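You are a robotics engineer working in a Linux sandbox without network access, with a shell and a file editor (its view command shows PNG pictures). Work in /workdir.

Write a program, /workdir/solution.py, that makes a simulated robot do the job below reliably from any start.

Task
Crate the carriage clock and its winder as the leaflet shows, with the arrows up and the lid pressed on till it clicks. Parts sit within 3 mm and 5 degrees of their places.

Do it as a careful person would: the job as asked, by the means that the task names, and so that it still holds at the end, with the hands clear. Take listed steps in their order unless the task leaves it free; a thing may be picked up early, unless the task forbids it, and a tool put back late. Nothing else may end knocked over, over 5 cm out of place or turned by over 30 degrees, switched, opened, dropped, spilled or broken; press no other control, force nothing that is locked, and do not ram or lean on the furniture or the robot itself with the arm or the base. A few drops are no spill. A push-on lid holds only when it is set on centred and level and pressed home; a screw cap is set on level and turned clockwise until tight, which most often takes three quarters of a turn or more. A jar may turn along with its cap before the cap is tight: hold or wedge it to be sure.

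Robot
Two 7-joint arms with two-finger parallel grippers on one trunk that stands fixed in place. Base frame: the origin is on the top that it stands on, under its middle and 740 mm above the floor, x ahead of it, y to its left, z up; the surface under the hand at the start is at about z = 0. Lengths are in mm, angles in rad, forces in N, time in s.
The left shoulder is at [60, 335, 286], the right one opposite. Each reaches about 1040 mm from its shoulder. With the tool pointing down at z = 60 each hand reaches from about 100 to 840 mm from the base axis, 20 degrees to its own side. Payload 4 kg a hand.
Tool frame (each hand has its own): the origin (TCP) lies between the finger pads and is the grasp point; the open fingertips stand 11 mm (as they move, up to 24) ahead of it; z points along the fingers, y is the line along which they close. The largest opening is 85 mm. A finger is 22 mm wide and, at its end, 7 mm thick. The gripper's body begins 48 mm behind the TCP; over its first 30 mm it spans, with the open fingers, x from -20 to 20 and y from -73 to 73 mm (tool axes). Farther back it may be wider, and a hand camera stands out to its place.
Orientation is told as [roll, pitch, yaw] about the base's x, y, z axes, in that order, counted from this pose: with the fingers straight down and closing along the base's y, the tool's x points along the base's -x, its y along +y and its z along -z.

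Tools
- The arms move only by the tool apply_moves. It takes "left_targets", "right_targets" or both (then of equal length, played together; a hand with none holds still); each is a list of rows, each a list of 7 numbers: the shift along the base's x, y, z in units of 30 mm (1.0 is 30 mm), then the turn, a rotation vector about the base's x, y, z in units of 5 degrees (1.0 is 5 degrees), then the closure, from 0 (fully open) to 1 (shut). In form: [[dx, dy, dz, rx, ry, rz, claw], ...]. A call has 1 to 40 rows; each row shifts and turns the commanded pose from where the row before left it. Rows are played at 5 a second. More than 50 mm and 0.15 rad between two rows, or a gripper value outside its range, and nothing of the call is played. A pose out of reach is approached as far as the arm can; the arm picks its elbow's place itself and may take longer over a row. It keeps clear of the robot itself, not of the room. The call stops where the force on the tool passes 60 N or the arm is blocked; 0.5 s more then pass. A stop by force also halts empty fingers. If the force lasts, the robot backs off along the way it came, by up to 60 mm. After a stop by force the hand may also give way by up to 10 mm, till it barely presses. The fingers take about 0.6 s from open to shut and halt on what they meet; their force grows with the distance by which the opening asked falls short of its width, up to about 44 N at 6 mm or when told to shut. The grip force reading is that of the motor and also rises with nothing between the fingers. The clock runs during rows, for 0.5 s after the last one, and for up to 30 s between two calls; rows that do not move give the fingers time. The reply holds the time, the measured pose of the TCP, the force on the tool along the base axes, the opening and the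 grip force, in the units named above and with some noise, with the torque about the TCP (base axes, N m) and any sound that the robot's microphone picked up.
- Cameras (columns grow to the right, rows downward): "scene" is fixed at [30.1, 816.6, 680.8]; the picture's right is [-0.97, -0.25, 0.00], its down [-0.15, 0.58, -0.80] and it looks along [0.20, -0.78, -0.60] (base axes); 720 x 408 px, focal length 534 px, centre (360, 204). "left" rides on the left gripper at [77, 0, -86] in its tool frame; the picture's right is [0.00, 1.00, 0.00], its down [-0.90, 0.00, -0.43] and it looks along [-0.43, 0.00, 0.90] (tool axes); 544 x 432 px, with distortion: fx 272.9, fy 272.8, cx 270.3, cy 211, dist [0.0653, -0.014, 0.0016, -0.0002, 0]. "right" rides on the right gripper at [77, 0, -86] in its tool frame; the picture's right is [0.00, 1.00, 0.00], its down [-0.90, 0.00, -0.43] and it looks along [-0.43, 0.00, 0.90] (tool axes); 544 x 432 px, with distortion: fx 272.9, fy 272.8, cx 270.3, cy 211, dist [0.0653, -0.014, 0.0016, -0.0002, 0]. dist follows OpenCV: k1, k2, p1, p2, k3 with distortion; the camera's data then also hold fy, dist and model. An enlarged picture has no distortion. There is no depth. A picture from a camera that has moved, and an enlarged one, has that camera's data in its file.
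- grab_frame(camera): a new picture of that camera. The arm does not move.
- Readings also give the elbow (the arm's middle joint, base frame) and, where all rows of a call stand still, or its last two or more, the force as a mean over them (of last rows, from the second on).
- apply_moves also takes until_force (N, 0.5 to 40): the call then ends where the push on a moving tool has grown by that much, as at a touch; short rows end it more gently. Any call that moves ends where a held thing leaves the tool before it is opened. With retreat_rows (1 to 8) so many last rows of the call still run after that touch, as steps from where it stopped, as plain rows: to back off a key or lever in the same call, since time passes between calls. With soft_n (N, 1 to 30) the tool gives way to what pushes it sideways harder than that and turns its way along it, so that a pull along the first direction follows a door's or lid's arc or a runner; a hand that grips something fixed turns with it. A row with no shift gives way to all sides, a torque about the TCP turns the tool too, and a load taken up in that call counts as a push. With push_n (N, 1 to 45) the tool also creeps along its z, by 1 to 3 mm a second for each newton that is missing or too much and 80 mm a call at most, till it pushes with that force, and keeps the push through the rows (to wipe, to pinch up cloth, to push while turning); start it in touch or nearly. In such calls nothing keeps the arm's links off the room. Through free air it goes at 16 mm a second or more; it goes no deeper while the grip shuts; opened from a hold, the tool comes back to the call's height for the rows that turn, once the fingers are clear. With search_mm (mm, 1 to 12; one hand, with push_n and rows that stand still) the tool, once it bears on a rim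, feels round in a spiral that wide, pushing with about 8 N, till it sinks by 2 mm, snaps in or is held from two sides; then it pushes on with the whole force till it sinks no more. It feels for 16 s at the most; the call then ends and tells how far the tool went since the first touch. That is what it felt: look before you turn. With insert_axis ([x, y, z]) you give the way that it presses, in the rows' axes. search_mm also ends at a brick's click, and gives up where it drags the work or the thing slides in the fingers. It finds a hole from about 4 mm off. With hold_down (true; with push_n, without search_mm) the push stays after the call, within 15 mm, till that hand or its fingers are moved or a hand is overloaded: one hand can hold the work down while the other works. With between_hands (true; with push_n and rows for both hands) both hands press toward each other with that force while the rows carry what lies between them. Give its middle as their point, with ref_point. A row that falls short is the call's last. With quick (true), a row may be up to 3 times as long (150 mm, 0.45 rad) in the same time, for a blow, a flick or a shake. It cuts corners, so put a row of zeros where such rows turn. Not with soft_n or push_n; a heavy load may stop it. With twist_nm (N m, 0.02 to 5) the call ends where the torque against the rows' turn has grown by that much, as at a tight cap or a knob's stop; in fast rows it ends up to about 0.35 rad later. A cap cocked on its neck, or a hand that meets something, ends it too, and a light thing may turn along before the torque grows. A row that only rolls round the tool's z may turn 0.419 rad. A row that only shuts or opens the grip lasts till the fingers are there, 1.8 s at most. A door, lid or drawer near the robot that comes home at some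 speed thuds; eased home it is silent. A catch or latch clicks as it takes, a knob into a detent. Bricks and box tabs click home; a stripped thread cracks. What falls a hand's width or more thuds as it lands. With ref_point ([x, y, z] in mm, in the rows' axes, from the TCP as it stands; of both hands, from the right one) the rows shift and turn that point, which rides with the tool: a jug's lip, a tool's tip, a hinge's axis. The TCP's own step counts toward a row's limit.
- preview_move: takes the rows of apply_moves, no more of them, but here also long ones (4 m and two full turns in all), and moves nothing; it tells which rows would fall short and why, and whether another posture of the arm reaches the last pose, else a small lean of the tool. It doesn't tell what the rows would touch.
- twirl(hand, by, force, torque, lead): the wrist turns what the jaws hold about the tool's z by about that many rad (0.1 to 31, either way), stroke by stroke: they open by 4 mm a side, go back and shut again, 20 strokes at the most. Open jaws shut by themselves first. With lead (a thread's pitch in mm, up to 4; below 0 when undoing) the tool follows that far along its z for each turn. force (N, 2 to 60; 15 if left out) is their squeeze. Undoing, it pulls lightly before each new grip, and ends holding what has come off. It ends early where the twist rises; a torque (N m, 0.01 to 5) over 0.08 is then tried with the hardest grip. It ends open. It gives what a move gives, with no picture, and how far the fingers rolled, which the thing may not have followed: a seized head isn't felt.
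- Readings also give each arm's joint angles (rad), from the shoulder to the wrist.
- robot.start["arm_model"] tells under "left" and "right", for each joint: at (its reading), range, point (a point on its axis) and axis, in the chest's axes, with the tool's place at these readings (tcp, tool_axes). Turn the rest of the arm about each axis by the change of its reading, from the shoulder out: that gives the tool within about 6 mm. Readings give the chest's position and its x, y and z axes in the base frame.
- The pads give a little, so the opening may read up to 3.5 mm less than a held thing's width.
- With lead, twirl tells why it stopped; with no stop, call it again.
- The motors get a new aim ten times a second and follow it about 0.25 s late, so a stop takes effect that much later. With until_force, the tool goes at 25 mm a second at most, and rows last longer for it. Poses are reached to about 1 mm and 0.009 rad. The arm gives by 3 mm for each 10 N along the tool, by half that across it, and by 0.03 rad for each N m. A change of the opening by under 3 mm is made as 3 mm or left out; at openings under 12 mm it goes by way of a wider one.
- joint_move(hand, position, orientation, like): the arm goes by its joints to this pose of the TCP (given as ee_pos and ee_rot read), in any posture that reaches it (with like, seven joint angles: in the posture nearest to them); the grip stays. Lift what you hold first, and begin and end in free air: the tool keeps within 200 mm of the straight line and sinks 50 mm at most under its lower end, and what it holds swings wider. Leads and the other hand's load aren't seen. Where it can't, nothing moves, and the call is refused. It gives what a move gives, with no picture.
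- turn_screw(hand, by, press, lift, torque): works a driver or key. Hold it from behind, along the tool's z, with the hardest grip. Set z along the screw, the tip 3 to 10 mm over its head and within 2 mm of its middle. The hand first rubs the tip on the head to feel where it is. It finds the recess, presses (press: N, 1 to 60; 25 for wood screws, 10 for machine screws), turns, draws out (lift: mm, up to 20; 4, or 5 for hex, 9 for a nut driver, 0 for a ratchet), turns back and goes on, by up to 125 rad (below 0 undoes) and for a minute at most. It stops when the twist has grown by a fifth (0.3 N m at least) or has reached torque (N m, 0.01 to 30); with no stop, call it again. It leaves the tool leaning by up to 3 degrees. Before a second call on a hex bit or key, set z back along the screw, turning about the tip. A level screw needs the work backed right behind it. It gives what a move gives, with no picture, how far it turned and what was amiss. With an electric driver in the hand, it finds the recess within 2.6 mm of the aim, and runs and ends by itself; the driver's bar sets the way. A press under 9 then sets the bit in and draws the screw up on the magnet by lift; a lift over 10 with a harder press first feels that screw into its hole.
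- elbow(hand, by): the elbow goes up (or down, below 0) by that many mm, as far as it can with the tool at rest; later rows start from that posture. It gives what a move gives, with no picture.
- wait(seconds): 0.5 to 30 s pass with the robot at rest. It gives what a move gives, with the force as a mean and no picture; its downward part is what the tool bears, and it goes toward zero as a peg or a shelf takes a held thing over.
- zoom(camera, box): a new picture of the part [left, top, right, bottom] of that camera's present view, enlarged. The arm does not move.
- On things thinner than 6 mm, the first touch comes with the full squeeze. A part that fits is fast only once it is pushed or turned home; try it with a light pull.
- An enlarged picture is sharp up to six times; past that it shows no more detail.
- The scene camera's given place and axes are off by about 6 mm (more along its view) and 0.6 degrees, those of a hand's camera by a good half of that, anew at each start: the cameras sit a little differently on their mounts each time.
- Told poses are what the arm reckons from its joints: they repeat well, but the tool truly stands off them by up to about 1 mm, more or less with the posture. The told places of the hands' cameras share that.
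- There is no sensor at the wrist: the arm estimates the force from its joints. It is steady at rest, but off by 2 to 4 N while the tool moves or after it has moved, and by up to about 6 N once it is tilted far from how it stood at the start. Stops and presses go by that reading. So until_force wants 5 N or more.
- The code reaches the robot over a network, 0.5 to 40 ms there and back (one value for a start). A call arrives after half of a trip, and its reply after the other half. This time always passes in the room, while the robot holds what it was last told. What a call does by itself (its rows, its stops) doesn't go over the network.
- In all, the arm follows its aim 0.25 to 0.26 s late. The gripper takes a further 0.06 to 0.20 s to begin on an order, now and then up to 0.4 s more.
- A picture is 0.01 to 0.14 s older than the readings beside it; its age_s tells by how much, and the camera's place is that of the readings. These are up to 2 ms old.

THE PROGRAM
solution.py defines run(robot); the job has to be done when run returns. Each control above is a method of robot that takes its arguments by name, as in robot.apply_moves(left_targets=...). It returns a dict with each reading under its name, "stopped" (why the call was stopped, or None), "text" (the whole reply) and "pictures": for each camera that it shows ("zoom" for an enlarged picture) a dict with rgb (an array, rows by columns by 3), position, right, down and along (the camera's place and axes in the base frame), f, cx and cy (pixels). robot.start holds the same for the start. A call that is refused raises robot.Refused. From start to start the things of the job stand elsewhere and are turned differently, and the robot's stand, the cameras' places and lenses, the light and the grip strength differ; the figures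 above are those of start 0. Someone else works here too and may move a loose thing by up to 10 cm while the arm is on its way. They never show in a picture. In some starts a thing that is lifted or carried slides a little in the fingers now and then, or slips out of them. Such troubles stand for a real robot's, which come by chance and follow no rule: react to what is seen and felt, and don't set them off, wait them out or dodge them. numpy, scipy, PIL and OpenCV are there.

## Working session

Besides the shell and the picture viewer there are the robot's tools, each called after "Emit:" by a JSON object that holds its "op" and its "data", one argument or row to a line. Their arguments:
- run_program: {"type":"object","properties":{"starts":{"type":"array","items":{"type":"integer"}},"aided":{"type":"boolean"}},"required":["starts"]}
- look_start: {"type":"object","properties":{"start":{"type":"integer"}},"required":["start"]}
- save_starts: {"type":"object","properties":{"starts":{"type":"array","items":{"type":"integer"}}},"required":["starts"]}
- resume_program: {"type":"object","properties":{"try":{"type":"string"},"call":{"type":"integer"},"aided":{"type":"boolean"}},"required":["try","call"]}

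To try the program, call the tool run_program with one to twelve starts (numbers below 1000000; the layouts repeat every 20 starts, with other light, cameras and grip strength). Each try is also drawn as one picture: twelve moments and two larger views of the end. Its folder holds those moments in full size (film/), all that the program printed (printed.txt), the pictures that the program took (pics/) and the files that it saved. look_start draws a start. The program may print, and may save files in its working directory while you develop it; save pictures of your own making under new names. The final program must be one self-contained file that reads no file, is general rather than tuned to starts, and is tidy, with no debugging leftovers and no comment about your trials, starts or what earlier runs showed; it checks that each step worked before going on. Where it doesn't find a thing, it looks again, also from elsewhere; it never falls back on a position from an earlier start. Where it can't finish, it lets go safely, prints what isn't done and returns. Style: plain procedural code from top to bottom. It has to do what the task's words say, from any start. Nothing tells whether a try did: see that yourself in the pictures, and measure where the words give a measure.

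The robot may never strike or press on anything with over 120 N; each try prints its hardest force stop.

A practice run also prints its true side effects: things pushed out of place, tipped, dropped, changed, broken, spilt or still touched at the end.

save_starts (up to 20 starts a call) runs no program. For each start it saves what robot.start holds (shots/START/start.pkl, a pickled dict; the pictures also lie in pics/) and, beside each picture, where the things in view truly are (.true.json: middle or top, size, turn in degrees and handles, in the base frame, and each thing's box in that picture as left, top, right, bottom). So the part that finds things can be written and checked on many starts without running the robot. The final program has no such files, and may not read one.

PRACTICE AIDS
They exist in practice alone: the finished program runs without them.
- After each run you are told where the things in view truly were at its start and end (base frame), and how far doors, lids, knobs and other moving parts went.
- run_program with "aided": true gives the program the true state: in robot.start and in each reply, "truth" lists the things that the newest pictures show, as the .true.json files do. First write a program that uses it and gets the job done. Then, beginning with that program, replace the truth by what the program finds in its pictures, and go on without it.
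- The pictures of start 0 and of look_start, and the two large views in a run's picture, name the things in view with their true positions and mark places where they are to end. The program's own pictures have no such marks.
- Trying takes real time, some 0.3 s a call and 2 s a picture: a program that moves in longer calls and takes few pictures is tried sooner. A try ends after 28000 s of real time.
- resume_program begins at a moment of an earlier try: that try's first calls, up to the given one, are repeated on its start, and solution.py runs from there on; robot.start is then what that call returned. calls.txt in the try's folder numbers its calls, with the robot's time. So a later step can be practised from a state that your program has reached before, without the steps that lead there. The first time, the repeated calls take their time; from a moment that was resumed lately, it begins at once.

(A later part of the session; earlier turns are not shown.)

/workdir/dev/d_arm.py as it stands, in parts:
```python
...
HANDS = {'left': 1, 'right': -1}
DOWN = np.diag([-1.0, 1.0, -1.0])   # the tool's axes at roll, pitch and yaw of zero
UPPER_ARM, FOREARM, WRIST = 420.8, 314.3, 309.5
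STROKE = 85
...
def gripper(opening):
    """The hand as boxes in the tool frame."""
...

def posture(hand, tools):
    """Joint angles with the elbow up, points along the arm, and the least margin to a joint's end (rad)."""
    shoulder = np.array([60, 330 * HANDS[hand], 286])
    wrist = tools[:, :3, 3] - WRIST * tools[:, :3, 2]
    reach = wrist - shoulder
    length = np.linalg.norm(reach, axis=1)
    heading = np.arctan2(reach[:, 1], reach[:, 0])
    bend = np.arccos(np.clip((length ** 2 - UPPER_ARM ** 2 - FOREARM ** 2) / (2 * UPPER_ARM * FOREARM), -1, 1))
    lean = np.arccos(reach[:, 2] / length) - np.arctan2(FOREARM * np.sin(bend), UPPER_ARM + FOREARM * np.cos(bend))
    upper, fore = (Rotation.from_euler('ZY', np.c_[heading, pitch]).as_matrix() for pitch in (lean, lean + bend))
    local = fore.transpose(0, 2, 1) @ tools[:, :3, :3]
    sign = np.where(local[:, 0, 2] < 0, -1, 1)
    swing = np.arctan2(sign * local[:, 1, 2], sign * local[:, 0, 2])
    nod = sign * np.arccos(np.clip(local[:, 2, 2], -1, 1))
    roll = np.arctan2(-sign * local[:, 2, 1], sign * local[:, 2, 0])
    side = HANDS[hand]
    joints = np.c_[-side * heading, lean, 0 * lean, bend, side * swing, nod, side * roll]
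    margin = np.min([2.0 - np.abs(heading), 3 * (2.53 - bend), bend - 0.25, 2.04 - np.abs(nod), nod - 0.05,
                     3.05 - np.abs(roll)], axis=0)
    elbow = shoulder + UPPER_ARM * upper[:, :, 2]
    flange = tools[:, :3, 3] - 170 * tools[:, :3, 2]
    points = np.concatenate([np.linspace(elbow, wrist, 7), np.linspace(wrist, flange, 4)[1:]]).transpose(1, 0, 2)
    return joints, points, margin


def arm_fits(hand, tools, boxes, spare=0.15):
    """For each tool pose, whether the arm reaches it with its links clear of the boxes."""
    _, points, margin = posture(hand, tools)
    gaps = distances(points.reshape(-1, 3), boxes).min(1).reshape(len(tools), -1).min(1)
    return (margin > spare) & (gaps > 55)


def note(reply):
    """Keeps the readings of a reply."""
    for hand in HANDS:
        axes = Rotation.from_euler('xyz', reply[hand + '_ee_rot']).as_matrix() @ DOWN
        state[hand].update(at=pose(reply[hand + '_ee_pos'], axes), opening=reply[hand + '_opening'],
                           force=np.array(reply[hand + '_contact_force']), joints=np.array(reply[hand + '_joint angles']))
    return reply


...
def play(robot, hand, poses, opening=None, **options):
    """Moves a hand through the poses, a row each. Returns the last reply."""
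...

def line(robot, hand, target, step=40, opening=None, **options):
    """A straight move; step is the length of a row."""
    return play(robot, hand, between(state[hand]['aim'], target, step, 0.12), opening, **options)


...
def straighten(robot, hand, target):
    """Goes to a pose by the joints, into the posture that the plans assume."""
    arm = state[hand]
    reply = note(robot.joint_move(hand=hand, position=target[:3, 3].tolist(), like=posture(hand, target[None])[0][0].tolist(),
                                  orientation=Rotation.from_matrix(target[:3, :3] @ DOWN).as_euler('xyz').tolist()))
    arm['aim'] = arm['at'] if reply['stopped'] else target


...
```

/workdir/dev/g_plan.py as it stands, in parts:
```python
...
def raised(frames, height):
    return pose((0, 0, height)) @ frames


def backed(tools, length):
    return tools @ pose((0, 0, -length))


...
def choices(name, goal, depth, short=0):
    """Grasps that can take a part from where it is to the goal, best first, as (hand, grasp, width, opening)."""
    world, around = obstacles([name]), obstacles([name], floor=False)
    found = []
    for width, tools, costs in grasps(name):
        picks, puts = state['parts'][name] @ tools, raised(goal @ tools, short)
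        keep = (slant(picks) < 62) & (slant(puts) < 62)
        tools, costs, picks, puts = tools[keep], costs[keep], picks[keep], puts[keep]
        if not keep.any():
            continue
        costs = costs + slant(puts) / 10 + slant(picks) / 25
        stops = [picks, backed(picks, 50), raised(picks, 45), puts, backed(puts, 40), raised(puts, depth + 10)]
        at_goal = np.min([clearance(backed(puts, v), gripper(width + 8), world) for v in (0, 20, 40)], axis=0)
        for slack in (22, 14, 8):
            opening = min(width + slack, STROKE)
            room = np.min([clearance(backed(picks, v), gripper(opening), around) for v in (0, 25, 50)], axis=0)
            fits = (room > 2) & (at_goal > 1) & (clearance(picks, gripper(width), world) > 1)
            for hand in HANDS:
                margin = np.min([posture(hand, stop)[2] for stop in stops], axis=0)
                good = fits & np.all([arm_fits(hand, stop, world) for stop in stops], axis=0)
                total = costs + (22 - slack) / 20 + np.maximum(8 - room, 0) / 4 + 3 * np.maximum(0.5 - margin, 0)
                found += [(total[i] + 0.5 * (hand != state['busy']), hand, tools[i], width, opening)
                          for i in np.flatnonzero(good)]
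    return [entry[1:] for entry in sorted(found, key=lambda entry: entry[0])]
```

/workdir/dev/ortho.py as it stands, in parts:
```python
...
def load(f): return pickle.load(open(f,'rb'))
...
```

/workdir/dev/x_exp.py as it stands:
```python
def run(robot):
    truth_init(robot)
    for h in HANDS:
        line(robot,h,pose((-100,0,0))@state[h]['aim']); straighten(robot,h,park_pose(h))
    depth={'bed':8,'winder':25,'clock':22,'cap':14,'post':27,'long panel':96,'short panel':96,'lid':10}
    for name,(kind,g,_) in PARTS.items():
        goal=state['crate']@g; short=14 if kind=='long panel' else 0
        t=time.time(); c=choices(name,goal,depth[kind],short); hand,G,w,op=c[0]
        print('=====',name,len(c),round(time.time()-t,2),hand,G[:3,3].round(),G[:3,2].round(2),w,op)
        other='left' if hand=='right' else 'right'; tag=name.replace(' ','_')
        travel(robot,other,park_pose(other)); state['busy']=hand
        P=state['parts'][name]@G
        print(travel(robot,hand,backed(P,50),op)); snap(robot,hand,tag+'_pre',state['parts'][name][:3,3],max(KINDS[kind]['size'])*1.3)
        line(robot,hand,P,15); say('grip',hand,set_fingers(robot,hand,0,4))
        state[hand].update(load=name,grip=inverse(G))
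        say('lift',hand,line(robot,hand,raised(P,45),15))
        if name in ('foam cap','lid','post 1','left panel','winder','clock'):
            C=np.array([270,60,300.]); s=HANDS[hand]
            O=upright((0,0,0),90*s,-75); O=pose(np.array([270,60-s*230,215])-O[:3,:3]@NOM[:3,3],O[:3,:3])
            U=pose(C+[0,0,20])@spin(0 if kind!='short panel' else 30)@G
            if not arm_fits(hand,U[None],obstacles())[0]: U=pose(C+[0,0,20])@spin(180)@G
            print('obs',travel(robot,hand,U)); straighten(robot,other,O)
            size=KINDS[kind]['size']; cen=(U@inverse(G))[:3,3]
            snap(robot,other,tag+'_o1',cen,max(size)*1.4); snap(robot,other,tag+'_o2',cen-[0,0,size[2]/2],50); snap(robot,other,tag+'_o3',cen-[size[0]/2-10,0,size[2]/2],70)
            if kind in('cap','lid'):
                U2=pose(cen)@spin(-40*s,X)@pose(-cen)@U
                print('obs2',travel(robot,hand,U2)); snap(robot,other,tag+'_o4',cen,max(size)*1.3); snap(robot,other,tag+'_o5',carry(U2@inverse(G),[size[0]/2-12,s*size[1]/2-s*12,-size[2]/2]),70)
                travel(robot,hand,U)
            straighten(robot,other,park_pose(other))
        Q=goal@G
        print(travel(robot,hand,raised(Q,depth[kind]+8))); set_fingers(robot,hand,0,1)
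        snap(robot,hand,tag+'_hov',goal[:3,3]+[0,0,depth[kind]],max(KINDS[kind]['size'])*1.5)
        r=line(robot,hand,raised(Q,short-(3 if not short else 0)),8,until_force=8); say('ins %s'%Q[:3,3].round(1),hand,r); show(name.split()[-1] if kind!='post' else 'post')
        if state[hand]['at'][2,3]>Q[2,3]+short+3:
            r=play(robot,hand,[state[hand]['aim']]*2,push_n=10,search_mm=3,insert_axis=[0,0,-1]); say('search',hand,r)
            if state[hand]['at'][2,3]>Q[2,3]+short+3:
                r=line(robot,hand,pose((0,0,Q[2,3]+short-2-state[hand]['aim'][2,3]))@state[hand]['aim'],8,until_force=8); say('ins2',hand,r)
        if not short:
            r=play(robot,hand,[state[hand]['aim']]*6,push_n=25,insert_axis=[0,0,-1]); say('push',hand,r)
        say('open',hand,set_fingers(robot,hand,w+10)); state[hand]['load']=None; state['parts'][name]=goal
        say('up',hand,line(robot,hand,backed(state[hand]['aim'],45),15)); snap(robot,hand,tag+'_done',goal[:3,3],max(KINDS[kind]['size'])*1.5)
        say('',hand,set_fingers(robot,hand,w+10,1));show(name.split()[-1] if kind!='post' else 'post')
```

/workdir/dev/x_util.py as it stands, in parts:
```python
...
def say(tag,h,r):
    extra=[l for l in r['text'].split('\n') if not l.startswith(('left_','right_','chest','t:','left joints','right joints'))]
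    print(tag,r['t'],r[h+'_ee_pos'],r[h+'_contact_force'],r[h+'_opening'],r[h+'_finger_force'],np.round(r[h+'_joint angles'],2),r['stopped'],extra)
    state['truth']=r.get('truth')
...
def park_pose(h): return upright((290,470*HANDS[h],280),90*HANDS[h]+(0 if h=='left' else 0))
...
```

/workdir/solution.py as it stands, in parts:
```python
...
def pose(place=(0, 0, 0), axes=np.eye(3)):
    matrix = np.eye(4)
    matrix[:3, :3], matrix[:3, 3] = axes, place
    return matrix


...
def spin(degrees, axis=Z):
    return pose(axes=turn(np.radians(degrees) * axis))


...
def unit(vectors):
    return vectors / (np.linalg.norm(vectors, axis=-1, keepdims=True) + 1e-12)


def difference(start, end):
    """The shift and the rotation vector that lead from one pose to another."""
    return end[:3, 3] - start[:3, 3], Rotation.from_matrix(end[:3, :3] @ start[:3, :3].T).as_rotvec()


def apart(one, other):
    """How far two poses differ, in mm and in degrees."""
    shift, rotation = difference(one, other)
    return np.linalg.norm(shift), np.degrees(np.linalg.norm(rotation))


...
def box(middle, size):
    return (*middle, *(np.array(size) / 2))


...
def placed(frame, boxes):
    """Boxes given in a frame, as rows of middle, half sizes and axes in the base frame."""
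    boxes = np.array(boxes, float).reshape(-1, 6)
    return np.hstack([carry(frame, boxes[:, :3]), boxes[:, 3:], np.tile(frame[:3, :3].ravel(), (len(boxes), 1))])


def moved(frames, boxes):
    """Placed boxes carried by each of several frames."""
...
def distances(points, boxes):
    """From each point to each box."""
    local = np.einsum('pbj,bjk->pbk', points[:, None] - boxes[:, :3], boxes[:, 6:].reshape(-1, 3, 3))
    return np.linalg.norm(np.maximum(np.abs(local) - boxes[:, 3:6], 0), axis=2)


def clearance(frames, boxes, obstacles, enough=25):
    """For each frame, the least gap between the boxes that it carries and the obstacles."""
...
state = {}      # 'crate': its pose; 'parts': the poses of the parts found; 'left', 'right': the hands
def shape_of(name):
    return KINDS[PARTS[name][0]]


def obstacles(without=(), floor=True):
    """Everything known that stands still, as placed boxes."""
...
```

```bash
cd /workdir; python3 - <<'EOF'
s=open('dev/d_arm.py').read()
a=s.index('def posture(')
s=s[:a]+'''def posture(hand, tools):
    """The joint angles that reach tool poses with the elbow up, and their least margin to a joint's end (rad)."""
    side = HANDS[hand]
    reach = tools[:, :3, 3] - WRIST * tools[:, :3, 2] - (60, 330 * side, 286)
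    length = np.linalg.norm(reach, axis=1)
    heading = np.arctan2(reach[:, 1], reach[:, 0])
    bend = np.arccos(np.clip((length ** 2 - UPPER_ARM ** 2 - FOREARM ** 2) / (2 * UPPER_ARM * FOREARM), -1, 1))
    lean = np.arccos(reach[:, 2] / length) - np.arctan2(FOREARM * np.sin(bend), UPPER_ARM + FOREARM * np.cos(bend))
    local = Rotation.from_euler('ZY', np.c_[heading, lean + bend]).inv().as_matrix() @ tools[:, :3, :3]
    swing = np.arctan2(local[:, 1, 2], local[:, 0, 2])
    nod = np.arccos(np.clip(local[:, 2, 2], -1, 1))
    roll = np.arctan2(-local[:, 2, 1], local[:, 2, 0])
    margin = np.min([2 - np.abs(heading), 3 * (2.53 - bend), bend - 0.25, 1.9 - np.abs(swing), 2.04 - nod, nod - 0.05,
                     3.05 - np.abs(roll)], axis=0)
    return np.c_[-side * heading, lean, 0 * lean, bend, side * swing, nod, side * roll], margin


def forward(hand, joints):
    """The tool poses for joint angles, and points along the arm from the shoulder to the hand."""
    side = HANDS[hand]
    angles = joints * (-side, 1, side, 1, side, 1, side) + (0, 0, 0, 0, 0, 0, np.pi)
    upper = Rotation.from_euler('ZYZ', angles[:, :3]).as_matrix()
    fore = upper @ Rotation.from_euler('YZ', angles[:, 3:5]).as_matrix()
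    shoulder = np.tile((60.0, 330 * side, 286), (len(joints), 1))
    elbow = shoulder + UPPER_ARM * upper[:, :, 2]
    wrist = elbow + FOREARM * fore[:, :, 2]
    tools = np.tile(np.eye(4), (len(joints), 1, 1))
    tools[:, :3, :3] = fore @ Rotation.from_euler('YZ', angles[:, 5:]).as_matrix()
    tools[:, :3, 3] = wrist + WRIST * tools[:, :3, 2]
    points = [np.linspace(shoulder, elbow, 7)[3:], np.linspace(elbow, wrist, 7)[1:],
              np.linspace(wrist, wrist + 140 * tools[:, :3, 2], 4)[1:]]
    return tools, np.concatenate(points).transpose(1, 0, 2)


def arm_gaps(points, boxes):
    """For each posture, the gap between the arm's links and the boxes."""
    return distances(points.reshape(-1, 3), boxes).min(1).reshape(len(points), -1).min(1) - 48


def arm_fits(hand, tools, boxes):
    """For each tool pose, whether the arm reaches it with its links clear of the boxes."""
    joints, margin = posture(hand, tools)
    return (margin > 0.15) & (arm_gaps(forward(hand, joints)[1], boxes) > 8)


def other(hand):
    return 'left' if hand == 'right' else 'right'


def arm_boxes(hand):
    """An arm as it stands, for the other one to keep clear of."""
    points = forward(hand, state[hand]['joints'][None])[1][0]
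    return np.vstack([placed(pose(), [box(point, (110, 110, 110)) for point in points]),
                      moved(state[hand]['at'][None], hand_boxes(hand))[0]])


def hand_boxes(hand):
    """The hand with what it holds, in the tool frame."""
    arm = state[hand]
    boxes = gripper(arm['opening'])
    if arm['load']:
        boxes = np.vstack([boxes, placed(arm['grip'], shape_of(arm['load'])['hull'])])
    return boxes


def note(reply):
    """Keeps the readings of a reply."""
    for hand in HANDS:
        axes = Rotation.from_euler('xyz', reply[hand + '_ee_rot']).as_matrix() @ DOWN
        state[hand].update(at=pose(reply[hand + '_ee_pos'], axes), opening=reply[hand + '_opening'],
                           force=np.array(reply[hand + '_contact_force']), joints=np.array(reply[hand + '_joint angles']))
    return reply


def shift_hand(robot, hand, target, step=25, rest=0, opening=None, **options):
    """A straight move in rows of at most step mm, then so many rows at rest. Returns the reply."""
    arm = state[hand]
    if opening is not None:
        arm['closure'] = float(np.clip(1 - opening / STROKE, 0, 1))
    shift, rotation = difference(arm['aim'], target)
    count = min(int(max(np.linalg.norm(shift) / step, np.linalg.norm(rotation) / 0.1)) + 1, 40 - rest)
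    row = [*(shift / 30 / count).tolist(), *(np.degrees(rotation) / 5 / count).tolist(), arm['closure']]
    rows = [row] * count + [[0.0] * 6 + row[6:]] * rest
    reply = note(robot.apply_moves(**{hand + '_targets': rows}, **options))
    arm['aim'] = arm['at'] if reply['stopped'] or 'out of reach' in reply['text'] else target
    return reply


def set_fingers(robot, hand, opening):
    return shift_hand(robot, hand, state[hand]['aim'], opening=opening)


def sweep(hand, start, end):
    """Tool poses and arm points along a move by the joints; None if the robot would take another way."""
    count = int(np.abs(end - start).max() / 0.03) + 2
    tools, points = forward(hand, np.linspace(start, end, count))
    places = tools[:, :3, 3]
    along = unit(places[-1] - places[0])
    astray = (places - places[0]) - np.outer(np.clip((places - places[0]) @ along, 0, None), along)
    if np.linalg.norm(astray, axis=1).max() > 160 or places[:, 2].min() < min(places[0, 2], places[-1, 2]) - 35:
        return None
    return tools, points


def route(hand, end, boxes, world, tries=150):
    """Poses by way of which the joints take a hand to the end, clear of the world; None if none are found."""
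    start = state[hand]['at']
    chance = np.random.default_rng(0)
    level = max(start[2, 3], end[2, 3])
    plans = [[]]
    for height in level + np.array([0, 30, 60, 100, 150]):
        rise, fall = ([raised(v, height - v[2, 3])] * bool(height > v[2, 3] + 10) for v in (start, end))
        plans += [rise, fall, rise + fall]
    for _ in range(tries):
        share = chance.uniform(0.1, 0.9)
        via = (1 - share) * start[:3, 3] + share * end[:3, 3] + chance.normal(0, 100, 3)
        via[2] = chance.uniform(min(start[2, 3], end[2, 3]), level + 150)
        rise, fall = ([raised(v, via[2] - v[2, 3])] * bool(via[2] > v[2, 3] + 10 and chance.random() < 0.5)
                      for v in (start, end))
        plans.append(rise + [pose(via, (start, end)[chance.integers(2)][:3, :3])] + fall)
    tight = clearance(np.array([start, end]), boxes, world) - 1.5
    arm_tight = min(arm_gaps(forward(hand, state[hand]['joints'][None])[1], world)[0] - 2, 6)
    for corners in plans:
        joints, margin = posture(hand, np.array([*corners, end]))
        legs = [sweep(hand, a, b) for a, b in zip([state[hand]['joints'], *joints], joints)]
        if margin.min() < 0.05 or any(leg is None for leg in legs):
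            continue
        tools, points = (np.concatenate(column) for column in zip(*legs))
        needed = np.min([gap + np.linalg.norm(tools[:, :3, 3] - v[:3, 3], axis=1) / 15
                         for gap, v in zip(tight, (start, end))], axis=0).clip(None, 15)
        if arm_gaps(points, world).min() > arm_tight and (clearance(tools, boxes, world) >= needed).all():
            return [*corners, end]
    return None


def travel(robot, hand, target):
    """Takes a hand to a pose through free air. Returns whether it got there."""
    arm = state[hand]
    if max(apart(arm['at'], target)) < 2:
        return True
    corners = route(hand, target, hand_boxes(hand), np.vstack([obstacles([arm['load']]), arm_boxes(other(hand))]))
    for corner in corners or []:
        try:
            reply = note(robot.joint_move(
                hand=hand, position=corner[:3, 3].tolist(), like=posture(hand, corner[None])[0][0].tolist(),
                orientation=Rotation.from_matrix(corner[:3, :3] @ DOWN).as_euler('xyz').tolist()))
        except robot.Refused:
            return False
        arm['aim'] = arm['at'] if reply['stopped'] else corner
        if reply['stopped']:
            return False
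    return corners is not None


def upright(place, yaw, pitch=0):
    """A tool pose with the fingers down."""
    return pose(place, (spin(yaw) @ spin(pitch, Y))[:3, :3] @ DOWN)
'''
open('dev/d_arm.py','w').write(s)
s=open('dev/g_plan.py').read()
s=s.replace("posture(hand, stop)[2]","posture(hand, stop)[1]")
s=s.replace("                total = costs +","""                rolls = [state[hand]['joints'][6]] + [posture(hand, stop)[0][:, 6] for stop in (picks, puts)]
                total = 0.1 * (np.abs(rolls[1] - rolls[0]) + np.abs(rolls[2] - rolls[1]))
                total += costs +""")
open('dev/g_plan.py','w').write(s)
s=open('dev/x_exp.py').read()
s=s.replace("line(robot,h,pose((-100,0,0))@state[h]['aim']); straighten(robot,h,park_pose(h))","print(travel(robot,h,park_pose(h)))")
s=s.replace("straighten(robot,other,O)","print(travel(robot,other,O))").replace("straighten(robot,other","travel(robot,other")
s=s.replace("print(travel(robot,hand,backed(P,50),op));","print(travel(robot,hand,backed(P,50)));")
s=s.replace("line(robot,hand,P,15); say('grip',hand,set_fingers(robot,hand,0,4))","set_fingers(robot,hand,op); line(robot,hand,P,15); say('grip',hand,set_fingers(robot,hand,w-10 if kind in('bed','cap') else 0))")
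s=s.replace("set_fingers(robot,hand,0,1)","pass").replace("w+10,1","w+10").replace("line(robot","shift_hand(robot")
s=s.replace("play(robot,hand,[state[hand]['aim']]*2,","shift_hand(robot,hand,state[hand]['aim'],rest=1,").replace("play(robot,hand,[state[hand]['aim']]*6,","shift_hand(robot,hand,state[hand]['aim'],rest=5,")
s=s.replace("C=np.array([270,60,300.])","C=np.array([270,HANDS[hand]*100,300.])").replace("np.array([270,60-s*230,215])","np.array([270,s*100-s*230,215])")
s=s.replace("say('search',hand,r)","say('search',hand,r); state[hand]['aim']=state[hand]['at']")
open('dev/x_exp.py','w').write(s)
s=open('dev/x_util.py').read()
s=s.replace("[l for l in r['text']","[l[:200] for l in r['text']").replace("r['stopped'],extra","extra").replace("('left_',","('stopped in row','left_',").replace("print(tag,","print(tag,'STOP'*bool(r['stopped']),")
open('dev/x_util.py','w').write(s)
EOF
cat dev/{a_head,b_geom,c_parts,d_arm,g_plan,x_util,x_exp}.py > solution.py; python3 - <<'EOF'
exec(open('/workdir/solution.py').read())
d=pickle.load(open('/workdir/shots/0/start.pkl','rb'))
for h in HANDS: print(forward(h,np.array(d[h+'_joint angles'])[None])[0][0].round(2), d[h+'_ee_pos'])
EOF
```

```text
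[[ -1.     0.    -0.   343.25]
 [  0.     1.    -0.   169.44]
 [  0.    -0.    -1.   246.65]
 [  0.     0.     0.     1.  ]] [334.9, 170.8, 247.5]
[[  -1.     -0.      0.    314.31]
 [  -0.      1.     -0.   -188.31]
 [  -0.     -0.     -1.    305.47]
 [   0.      0.      0.      1.  ]] [331.6, -178.8, 297.3]
```

Emit:
{"op": "run_program", "data": {
  "starts": [2],
  "aided": true
}}

```text
start 2: the program crashed; ended at 284 s after 150 calls; force stops 1, the hardest at 60 N; side effects: none; picture: runs/009_start2/film.png
truly, at the start (base frame, mm): foam bed middle [346.0, 306.0, 29.0], turned 126.0 degrees; carriage clock middle [485.0, 382.0, 50.0], turned -100.0 degrees; clock winder middle [250.0, 425.0, 43.0], turned -90.0 degrees; foam cap middle [197.0, 155.0, 26.0], turned 99.0 degrees; corner post middle [435.0, 250.0, 78.0], turned -90.0 degrees; corner post middle [435.0, 315.0, 78.0], turned -90.0 degrees; corner post middle [435.0, 380.0, 78.0], turned -90.0 degrees; corner post middle [435.0, 445.0, 78.0], turned -90.0 degrees; long panel middle [450.0, -130.0, 61.0], turned -90.0 degrees; short panel middle [450.0, -275.0, 61.0], turned -90.0 degrees; long panel middle [395.0, -130.0, 61.0], turned -90.0 degrees; short panel middle [395.0, -275.0, 61.0], turned -90.0 degrees; crate lid middle [239.0, -223.0, 31.0], turned -135.0 degrees; crate leaflet middle [615.0, 80.0, 133.0], turned -90.0 degrees; crate base middle [335.0, 80.0, 37.0], turned -90.0 degrees; crate job board middle [335.0, 80.0, 15.0], turned -90.0 degrees
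truly, at the end (base frame, mm): foam bed middle [335.0, 79.0, 69.0], turned -90.0 degrees; carriage clock middle [531.0, 325.0, 27.0], turned -101.0 degrees; clock winder middle [334.0, 32.0, 89.0], turned -90.0 degrees; foam cap middle [226.0, 153.0, 26.0], turned 101.0 degrees; corner post middle [424.0, 178.0, 32.0], turned 11.0 degrees; corner post middle [434.0, 306.0, 78.0], turned -90.0 degrees; corner post middle [292.0, 8.0, 90.0], turned -90.0 degrees; corner post middle [201.0, 138.0, 47.0], turned -76.0 degrees; long panel middle [450.0, -130.0, 61.0], turned -90.0 degrees; short panel middle [450.0, -275.0, 61.0], turned -90.0 degrees; long panel middle [395.0, -130.0, 61.0], turned -90.0 degrees; short panel middle [395.0, -275.0, 61.0], turned -90.0 degrees; crate lid middle [239.0, -223.0, 31.0], turned -135.0 degrees; crate base middle [335.0, 80.0, 37.0], turned -90.0 degrees; crate job board middle [335.0, 80.0, 15.0], turned -90.0 degrees; crate leaflet middle [615.0, 79.0, 133.0], turned -90.0 degrees
 5, the hardest at 60 N']
True
ins [292.  152.  145.3] STOP 260.3 [292.4, 151.7, 177.4] [1.0, 1.4, 1.5] 19.9 43.7 [ 0.6   0.15 -0.06  2.17  0.01  0.82 -0.66] ['hardest press of base, trunk or arm so far: 50 N', 'stops so far: 5, the hardest at 60 N']
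    [('corner post', [425.0, 178.0, 32.0], 10.0, 82, [14.0, 51.0]), ('corner post', [434.0, 305.0, 79.0], -90.0, 11, [18.0, 139.0]), ('corner post', [292.0, 8.0, 90.0], -90.0, 0, [30.0, 149.0]), ('corner post', [296.0, 152.0, 113.0], -91.0, 5, [53.0, 173.0])]
search  277.4 [294.5, 151.3, 176.6] [-4.8, 2.4, 8.8] 19.9 43.9 [ 0.58  0.17 -0.07  2.15  0.01  0.83 -0.65] ['the left tool went since the first touch: [2.0, -0.2, -0.3]', 'hardest press of base, trunk or arm so far: 50 N', 'stops so far: 5, the hardest at 60 N']
ins2 STOP 278.4 [295.1, 150.8, 177.1] [-1.3, 0.2, -2.6] 19.9 44.1 [ 0.59  0.16 -0.07  2.16  0.02  0.83 -0.66] ['hardest press of base, trunk or arm so far: 50 N', 'stops so far: 5, the hardest at 60 N']
push  280.1 [296.8, 150.1, 176.3] [-3.6, 3.0, 25.7] 19.9 43.9 [ 0.59  0.17 -0.07  2.16  0.02  0.82 -0.66] ['hardest press of base, trunk or arm so far: 50 N', 'stops so far: 5, the hardest at 60 N']
open  281.8 [296.9, 150.0, 176.7] [-0.7, 0.1, -0.8] 30.0 0.0 [ 0.58  0.16 -0.07  2.16  0.02  0.82 -0.66] ['hardest press of base, trunk or arm so far: 50 N', 'stops so far: 5, the hardest at 60 N']
up  282.9 [295.6, 150.0, 210.4] [-1.1, 0.3, 1.2] 30.0 0.0 [ 0.58  0.1  -0.07  2.1   0.01  0.94 -0.65] ['hardest press of base, trunk or arm so far: 50 N', 'stops so far: 5, the hardest at 60 N']
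  283.8 [295.7, 150.0, 210.1] [-1.2, 0.3, 1.2] 30.0 0.1 [ 0.58  0.1  -0.07  2.1   0.01  0.94 -0.65] ['hardest press of base, trunk or arm so far: 50 N', 'stops so far: 5, the hardest at 60 N']
    [('corner post', [424.0, 178.0, 32.0], 11.0, 82, [14.0, 51.0]), ('corner post', [434.0, 306.0, 78.0], -90.0, 10, [18.0, 138.0]), ('corner post', [292.0, 8.0, 90.0], -90.0, 0, [30.0, 149.0]), ('corner post', [201.0, 138.0, 47.0], -76.0, 90, [37.0, 57.0])]
Traceback (most recent call last):
  File "solution.py", line 460, in run
    t=time.time(); c=choices(name,goal,depth[kind],short); hand,G,w,op=c[0]
                                                                       ~^^^
IndexError: list index out of range
```

```bash
cd /workdir; cut -c1-300 runs/009_start2/printed.txt | sed 's/corner post/p/g' | head -150
```

```text
True
True
===== foam bed 54 0.24 left [ 0.  0. 15.] [ 0.  0. -1.] 58 80
True
grip  24.3 [346.2, 306.3, 44.7] [-0.5, 0.1, 1.9] 49.1 2.9 [ 0.06  0.5  -0.03  2.37  0.04  0.28  0.82] []
lift  25.6 [345.6, 305.9, 88.6] [0.0, 2.1, 0.9] 48.8 3.0 [ 0.07  0.36 -0.01  2.33  0.    0.46  0.86] []
True
ins [335.   80.   83.8] STOP 40.7 [334.9, 80.0, 83.6] [-0.5, 1.0, 0.7] 48.8 2.7 [ 0.73  0.49  0.    2.07 -0.01  0.58 -2.29] []
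    [('foam bed', [335.0, 80.0, 69.0], -90.0, 0, [54.0, 84.0])]
push  42.9 [338.3, 79.1, 79.3] [-0.4, 6.4, 21.2] 50.3 9.1 [ 0.76  0.5   0.03  2.08  0.    0.54 -2.31] []
open  44.9 [338.6, 79.0, 80.2] [1.6, 0.6, 0.1] 67.9 0.0 [ 0.77  0.5   0.03  2.08  0.01  0.54 -2.32] []
up  46.2 [335.1, 80.7, 113.6] [-0.7, 2.0, -0.6] 67.9 0.0 [ 0.75  0.43  0.02  2.04 -0.01  0.67 -2.3 ] []
  47.0 [335.2, 80.5, 113.6] [-0.6, 1.9, -0.6] 67.9 0.0 [ 0.75  0.43  0.02  2.04 -0.01  0.67 -2.3 ] []
    [('foam bed', [336.0, 79.0, 69.0], -90.0, 0, [54.0, 84.0])]
===== winder 18 0.09 left [ 0.  4. 34.] [ 0.   -0.26 -0.97] 24 46
True
grip  61.5 [253.7, 425.3, 77.1] [-0.1, 0.6, 0.9] 24.2 43.9 [-0.32  0.43  0.02  2.34  0.13  0.63  0.22] []
lift  62.8 [253.8, 424.8, 121.9] [0.4, 0.3, 1.2] 24.2 43.8 [-0.32  0.3   0.01  2.29  0.12  0.81  0.24] []
obs True
False
True
ins [338.8  33.  123.1] STOP 78.2 [338.6, 32.9, 122.6] [-2.1, 0.1, 2.2] 24.2 44.1 [ 0.67  0.59 -0.03  1.72 -0.18  1.04 -0.59] []
    [('clock winder', [335.0, 33.0, 89.0], -90.0, 1, [64.0, 114.0])]
push  79.9 [341.1, 31.8, 116.9] [1.2, 1.6, 19.1] 24.2 43.9 [ 0.66  0.61 -0.03  1.72 -0.18  1.02 -0.59] []
open  82.1 [340.6, 32.2, 119.3] [0.7, 2.4, 0.5] 34.3 0.0 [ 0.66  0.6  -0.03  1.72 -0.18  1.02 -0.59] []
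up  83.2 [350.9, 33.4, 150.3] [-0.3, -1.4, 0.9] 34.3 0.0 [ 0.65  0.57 -0.03  1.66 -0.16  1.13 -0.59] []
  84.0 [350.7, 33.4, 149.9] [-0.4, -2.2, 1.2] 34.3 0.1 [ 0.65  0.57 -0.03  1.66 -0.16  1.13 -0.59] []
    [('clock winder', [335.0, 32.0, 89.0], -90.0, 0, [64.0, 114.0])]
===== clock 10 0.88 left [ 0.  0. 39.] [ 0.  0. -1.] 62 84
True
grip  98.1 [484.8, 382.3, 88.9] [0.5, 1.4, -0.6] 62.0 43.6 [-0.08  0.57  0.06  1.88 -0.05  0.7  -2.79] []
lift  99.4 [484.8, 382.4, 133.7] [0.1, 0.8, -4.4] 62.0 43.5 [-0.07  0.49  0.08  1.83 -0.05  0.83 -2.79] []
obs False
False
False
ins [335.   80.  138.8] STOP 109.6 [460.4, 331.8, 135.3] [0.2, 0.2, -1.7] 62.0 43.9 [ 0.13  0.43  0.18  1.94 -0.11  0.77 -2.88] []
    [('carriage clock', [461.0, 332.0, 96.0], -98.0, 1, [60.0, 133.0]), ('clock winder', [335.0, 32.0, 89.0], -90.0, 0, [64.0, 114.0])]
push  111.3 [465.0, 336.9, 109.2] [8.8, 8.7, 4.9] 62.0 43.8 [ 0.13  0.48  0.19  1.96 -0.12  0.68 -2.87] []
open  113.1 [465.3, 337.1, 109.2] [-0.4, -0.6, -0.4] 72.5 0.0 [ 0.13  0.48  0.19  1.96 -0.12  0.68 -2.88] []
up  114.4 [459.2, 331.7, 148.5] [0.8, -1.3, -0.5] 72.5 0.0 [ 0.19  0.41  0.27  1.92 -0.15  0.83 -2.85] []
  115.2 [459.2, 331.7, 148.0] [1.1, -1.2, -1.2] 72.5 0.0 [ 0.19  0.41  0.27  1.92 -0.15  0.83 -2.85] []
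    [('carriage clock', [529.0, 325.0, 27.0], -101.0, 102, [0.0, 54.0]), ('clock winder', [335.0, 32.0, 89.0], -90.0, 0, [64.0, 114.0])]
===== foam cap 131 0.28 right [ 0.  0. 12.] [ 0.  0. -1.] 58 80
True
grip  129.9 [202.1, 157.4, 47.4] [6.2, -2.1, 17.8] 49.5 5.1 [ 1.28  0.77 -0.02  1.64  0.05  0.72  0.39] []
lift  131.2 [196.7, 154.8, 82.6] [2.1, -0.3, -1.1] 48.4 0.1 [ 1.26  0.71 -0.04  1.61  0.04  0.82  0.4 ] []
obs True
False
obs2 True
True
ins [335.   80.  147.3]  154.7 [334.6, 79.9, 144.5] [-1.9, -0.8, 2.6] 48.4 0.0 [ 1.    0.6   0.03  1.59 -0.02  0.96 -2.52] []
    [('foam cap', [227.0, 154.0, 26.0], 99.0, 0, [14.0, 37.0])]
push  156.4 [334.7, 79.9, 109.9] [-0.1, 0.8, 2.4] 48.4 0.0 [ 1.    0.64  0.03  1.63 -0.03  0.87 -2.52] []
open  157.3 [334.9, 79.6, 110.8] [0.3, 1.0, 1.7] 68.2 0.0 [ 1.    0.64  0.03  1.63 -0.03  0.87 -2.52] []
up  158.6 [335.2, 79.9, 155.8] [0.4, 1.7, 1.0] 68.2 0.0 [ 1.    0.58  0.04  1.57 -0.03  0.99 -2.52] []
  159.4 [335.2, 79.8, 155.3] [0.4, 1.8, 1.3] 68.2 0.0 [ 1.    0.58  0.04  1.57 -0.03  0.99 -2.52] []
    [('foam cap', [227.0, 154.0, 26.0], 99.0, 0, [14.0, 37.0])]
===== post 1 100 0.21 left [ 0.  0. 57.] [ 0.  0. -1.] 20 42
False
grip  172.5 [438.2, 249.1, 114.0] [-0.5, -0.4, 23.9] 19.9 43.6 [-0.14  0.51 -0.52  1.98  0.4   0.75 -0.62] ['the right forearm leant on something, up to 7 N', 'stops so far: 1, the hardest at 60 N']
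lift  173.8 [435.1, 250.6, 148.2] [0.2, 0.2, -2.4] 19.9 43.9 [-0.21  0.45 -0.56  1.94  0.33  0.84 -0.55] ['the right forearm leant on something, up to 7 N', 'stops so far: 1, the hardest at 60 N']
obs False
False
False
ins [378.    8.  145.3] STOP 188.3 [405.8, 114.5, 126.7] [1.8, 1.6, -1.5] 19.9 43.3 [-0.19  0.88 -1.28  1.89  0.96  1.16 -1.48] ['hardest press of base, trunk or arm so far: 50 N', 'stops so far: 2, the hardest at 60 N']
    [('p', [404.0, 115.0, 90.0], -90.0, 5, [30.0, 150.0]), ('p', [428.0, 306.0, 79.0], -90.0, 12, [18.0, 140.0]), ('p', [435.0, 380.0, 78.0], -90.0, 0, [18.0, 137.0]), ('p', [435.0, 445.0, 78.0], -90.0, 0, [18.0, 137.0])]
push  190.0 [407.2, 114.3, 110.3] [-1.5, 2.6, 24.7] 19.9 44.1 [-0.17  0.89 -1.24  1.91  0.99  1.12 -1.5 ] ['hardest press of base, trunk or arm so far: 50 N', 'stops so far: 2, the hardest at 60 N']
open  192.0 [407.1, 114.4, 110.5] [1.8, 0.8, -1.7] 30.0 0.0 [-0.17  0.89 -1.24  1.91  0.99  1.12 -1.49] ['hardest press of base, trunk or arm so far: 50 N', 'stops so far: 2, the hardest at 60 N']
up  193.1 [404.8, 113.8, 144.7] [-1.5, 0.8, 0.7] 30.0 0.0 [-0.19  0.83 -1.29  1.87  0.91  1.17 -1.44] ['hardest press of base, trunk or arm so far: 50 N', 'stops so far: 2, the hardest at 60 N']
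  194.0 [404.8, 113.6, 144.2] [-1.6, 1.0, 0.7] 30.0 0.1 [-0.19  0.83 -1.29  1.87  0.91  1.17 -1.44] ['hardest press of base, trunk or arm so far: 50 N', 'stops so far: 2, the hardest at 60 N']
    [('p', [410.0, 116.0, 74.0], -90.0, 0, [14.0, 133.0]), ('p', [435.0, 306.0, 78.0], -90.0, 10, [18.0, 138.0]), ('p', [435.0, 380.0, 78.0], -90.0, 0, [18.0, 137.0]), ('p', [435.0, 445.0, 78.0], -90.0, 0, [18.0, 137.0])]
===== post 2 70 0.2 left [ 0.  0. 57.] [ 0.  0. -1.] 20 42
True
grip  207.0 [435.3, 313.9, 136.2] [0.8, -0.6, 6.6] 41.7 28.7 [ 0.03  0.39 -0.01  2.    0.    0.75 -0.04] ['hardest press of base, trunk or arm so far: 50 N', 'stops so far: 3, the hardest at 60 N']
lift STOP 207.9 [434.4, 315.1, 162.8] [0.4, -0.8, -0.8] 0.0 34.2 [ 0.03  0.34 -0.01  1.96  0.    0.83 -0.04] ['hardest press of base, trunk or arm so far: 50 N', 'stops so far: 3, the hardest at 60 N']
True
ins [378.  152.  145.3]  212.1 [377.8, 151.7, 142.6] [0.2, 0.2, -0.5] 0.0 34.8 [ 0.48  0.36 -0.03  2.02  0.01  0.76 -0.52] ['hardest press of base, trunk or arm so far: 50 N', 'stops so far: 3, the hardest at 60 N']
    [('p', [425.0, 179.0, 32.0], 10.0, 82, [14.0, 51.0]), ('p', [434.0, 316.0, 78.0], -90.0, 0, [18.0, 137.0]), ('p', [435.0, 380.0, 78.0], -90.0, 0, [18.0, 137.0]), ('p', [435.0, 445.0, 78.0], -90.0, 0, [18.0, 137.0])]
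push  213.8 [377.5, 152.0, 107.2] [0.0, 0.9, -1.4] 0.0 35.3 [ 0.49  0.43 -0.02  2.07  0.01  0.64 -0.52] ['hardest press of base, trunk or arm so far: 50 N', 'stops so far: 3, the hardest at 60 N']
open  214.9 [377.5, 152.0, 107.2] [0.1, 0.9, -1.2] 30.0 0.1 [ 0.49  0.43 -0.02  2.07  0.01  0.64 -0.52] ['hardest press of base, trunk or arm so far: 50 N', 'stops so far: 3, the hardest at 60 N']
up  216.4 [377.7, 152.0, 152.3] [0.2, 1.1, -0.8] 30.0 0.1 [ 0.48  0.34 -0.03  2.01  0.01  0.79 -0.52] ['hardest press of base, trunk or arm so far: 50 N', 'stops so far: 3, the hardest at 60 N']
  217.2 [377.7, 152.0, 152.2] [0.2, 1.2, -0.7] 30.0 0.0 [ 0.48  0.34 -0.03  2.01  0.01  0.79 -0.52] ['hardest press of base, trunk or arm so far: 50 N', 'stops so far: 3, the hardest at 60 N']
    [('p', [425.0, 179.0, 32.0], 10.0, 82, [14.0, 51.0]), ('p', [434.0, 316.0, 78.0], -90.0, 0, [18.0, 137.0]), ('p', [435.0, 380.0, 78.0], -90.0, 0, [18.0, 137.0]), ('p', [435.0, 445.0, 78.0], -90.0, 0, [18.0, 137.0])]
===== post 3 80 0.21 left [ 0.  0. 57.] [ 0.  0. -1.] 20 42
True
grip  227.3 [435.0, 380.0, 134.8] [-1.0, 0.4, 0.5] 19.9 44.0 [-0.13  0.4   0.01  1.99 -0.01  0.75  0.15] ['hardest press of base, trunk or arm so far: 50 N', 'stops so far: 4, the hardest at 60 N']
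lift  228.6 [435.0, 379.6, 179.1] [-0.1, 0.3, 0.8] 19.9 44.0 [-0.13  0.32  0.01  1.92 -0.01  0.9   0.14] ['hardest press of base, trunk or arm so far: 50 N', 'stops so far: 4, the hardest at 60 N']
True
ins [292.    8.  145.3] STOP 236.7 [291.7, 7.6, 146.7] [0.4, 0.6, 1.9] 19.9 43.9 [ 0.93  0.41 -0.02  1.92  0.01  0.82 -0.96] ['hardest press of base, trunk or arm so far: 50 N', 'stops so far: 4, the hardest at 60 N']
    [('p', [425.0, 179.0, 32.0], 10.0, 82, [14.0, 51.0]), ('p', [434.0, 316.0, 78.0], -90.0, 0, [18.0, 137.0]), ('p', [291.0, 8.0, 90.0], -90.0, 0, [30.0, 149.0]), ('p', [435.0, 445.0, 78.0], -90.0, 0, [18.0, 137.0])]
push  238.4 [292.1, 7.2, 146.2] [-0.3, 4.6, 23.5] 19.9 43.1 [ 0.93  0.41 -0.02  1.91  0.01  0.82 -0.96] ['hardest press of base, trunk or arm so far: 50 N', 'stops so far: 4, the hardest at 60 N']
open  240.4 [292.0, 7.4, 146.6] [1.0, 1.7, -0.8] 30.0 0.1 [ 0.93  0.41 -0.02  1.91  0.01  0.82 -0.96] ['hardest press of base, trunk or arm so far: 50 N', 'stops so far: 4, the hardest at 60 N']
up  241.7 [291.2, 8.0, 180.7] [-1.1, 2.2, -0.5] 30.0 0.0 [ 0.93  0.35 -0.02  1.87  0.01  0.92 -0.96] ['hardest press of base, trunk or arm so far: 50 N', 'stops so far: 4, the hardest at 60 N']
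  242.6 [291.1, 8.1, 180.3] [-1.1, 2.1, -0.4] 30.0 0.1 [ 0.93  0.36 -0.02  1.87  0.01  0.92 -0.96] ['hardest press of base, trunk or arm so far: 50 N', 'stops so far: 4, the hardest at 60 N']
    [('p', [425.0, 178.0, 32.0], 10.0, 82, [14.0, 51.0]), ('p', [434.0, 316.0, 78.0], -90.0, 0, [18.0, 137.0]), ('p', [292.0, 8.0, 90.0], -90.0, 0, [30.0, 149.0]), ('p', [435.0, 445.0, 78.0], -90.0, 0, [18.0, 137.0])]
===== post 4 60 0.23 left [ 0.  0. 57.] [ 0.  0. -1.] 20 42
True
grip  254.4 [434.9, 445.3, 134.2] [0.4, 1.1, 1.6] 19.9 43.6 [-0.28  0.42  0.02  1.95 -0.01  0.77  0.32] ['hardest press of base, trunk or arm so far: 50 N', 'stops so far: 5, the hardest at 60 N']
lift  255.7 [434.9, 444.8, 178.8] [1.2, 0.6, -0.7] 19.9 43.5 [-0.28  0.35  0.03  1.88 -0.01  0.91  0.31] ['hardest press of base, trunk or arm so far: 50 N', 'stops so far: 5, the hardest at 60 N']
True
ins [292.  152.  145.3] STOP 260.3 [292.4, 151.7, 177.4] [1.0, 1.4, 1.5] 19.9 43.7 [ 0.6   0.15 -0.06  2.17  0.01  0.82 -0.66] ['hardest press of base, trunk or arm so far: 50 N', 'stops so far: 5, the hardest at 60 N']
    [('p', [425.0, 178.0, 32.0], 10.0, 82, [14.0, 51.0]), ('p', [434.0, 305.0, 79.0], -90.0, 11, [18.0, 139.0]), ('p', [292.0, 8.0, 90.0], -90.0, 0, [30.0, 149.0]), ('p', [296.0, 152.0, 113.0], -91.0, 5, [53.0, 173.0])]
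search  277.4 [294.5, 151.3, 176.6] [-4.8, 2.4, 8.8] 19.9 43.9 [ 0.58  0.17 -0.07  2.15  0.01  0.83 -0.65] ['the left tool went since the first touch: [2.0, -0.2, -0.3]', 'hardest press of base, trunk or arm so far: 50 N', 'stops so far: 5, the hardest at 60 N']
ins2 STOP 278.4 [295.1, 150.8, 177.1] [-1.3, 0.2, -2.6] 19.9 44.1 [ 0.59  0.16 -0.07  2.16  0.02  0.83 -0.66] ['hardest press of base, trunk or arm so far: 50 N', 'stops so far: 5, the hardest at 60 N']
push  280.1 [296.8, 150.1, 176.3] [-3.6, 3.0, 25.7] 19.9 43.9 [ 0.59  0.17 -0.07  2.16  0.02  0.82 -0.66] ['hardest press of base, trunk or arm so far: 50 N', 'stops so far: 5, the hardest at 60 N']
open  281.8 [296.9, 150.0, 176.7] [-0.7, 0.1, -0.8] 30.0 0.0 [ 0.58  0.16 -0.07  2.16  0.02  0.82 -0.66] ['hardest press of base, trunk or arm so far: 50 N', 'stops so far: 5, the hardest at 60 N']
up  282.9 [295.6, 150.0, 210.4] [-1.1, 0.3, 1.2] 30.0 0.0 [ 0.58  0.1  -0.07  2.1   0.01  0.94 -0.65] ['hardest press of base, trunk or arm so far: 50 N', 'stops so far: 5, the hardest at 60 N']
  283.8 [295.7, 150.0, 210.1] [-1.2, 0.3, 1.2] 30.0 0.1 [ 0.58  0.1  -0.07  2.1   0.01  0.94 -0.65] ['hardest press of base, trunk or arm so far: 50 N', 'stops so far: 5, the hardest at 60 N']
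    [('p', [424.0, 178.0, 32.0], 11.0, 82, [14.0, 51.0]), ('p', [434.0, 306.0, 78.0], -90.0, 10, [18.0, 138.0]), ('p', [292.0, 8.0, 90.0], -90.0, 0, [30.0, 149.0]), ('p', [201.0, 138.0, 47.0], -76.0, 90, [37.0, 57.0])]
Traceback (most recent call last):
  File "solution.py", line 460, in run
    t=time.time(); c=choices(name,goal,depth[kind],short); hand,G,w,op=c[0]
                                                                       ~^^^
IndexError: list index out of range
```

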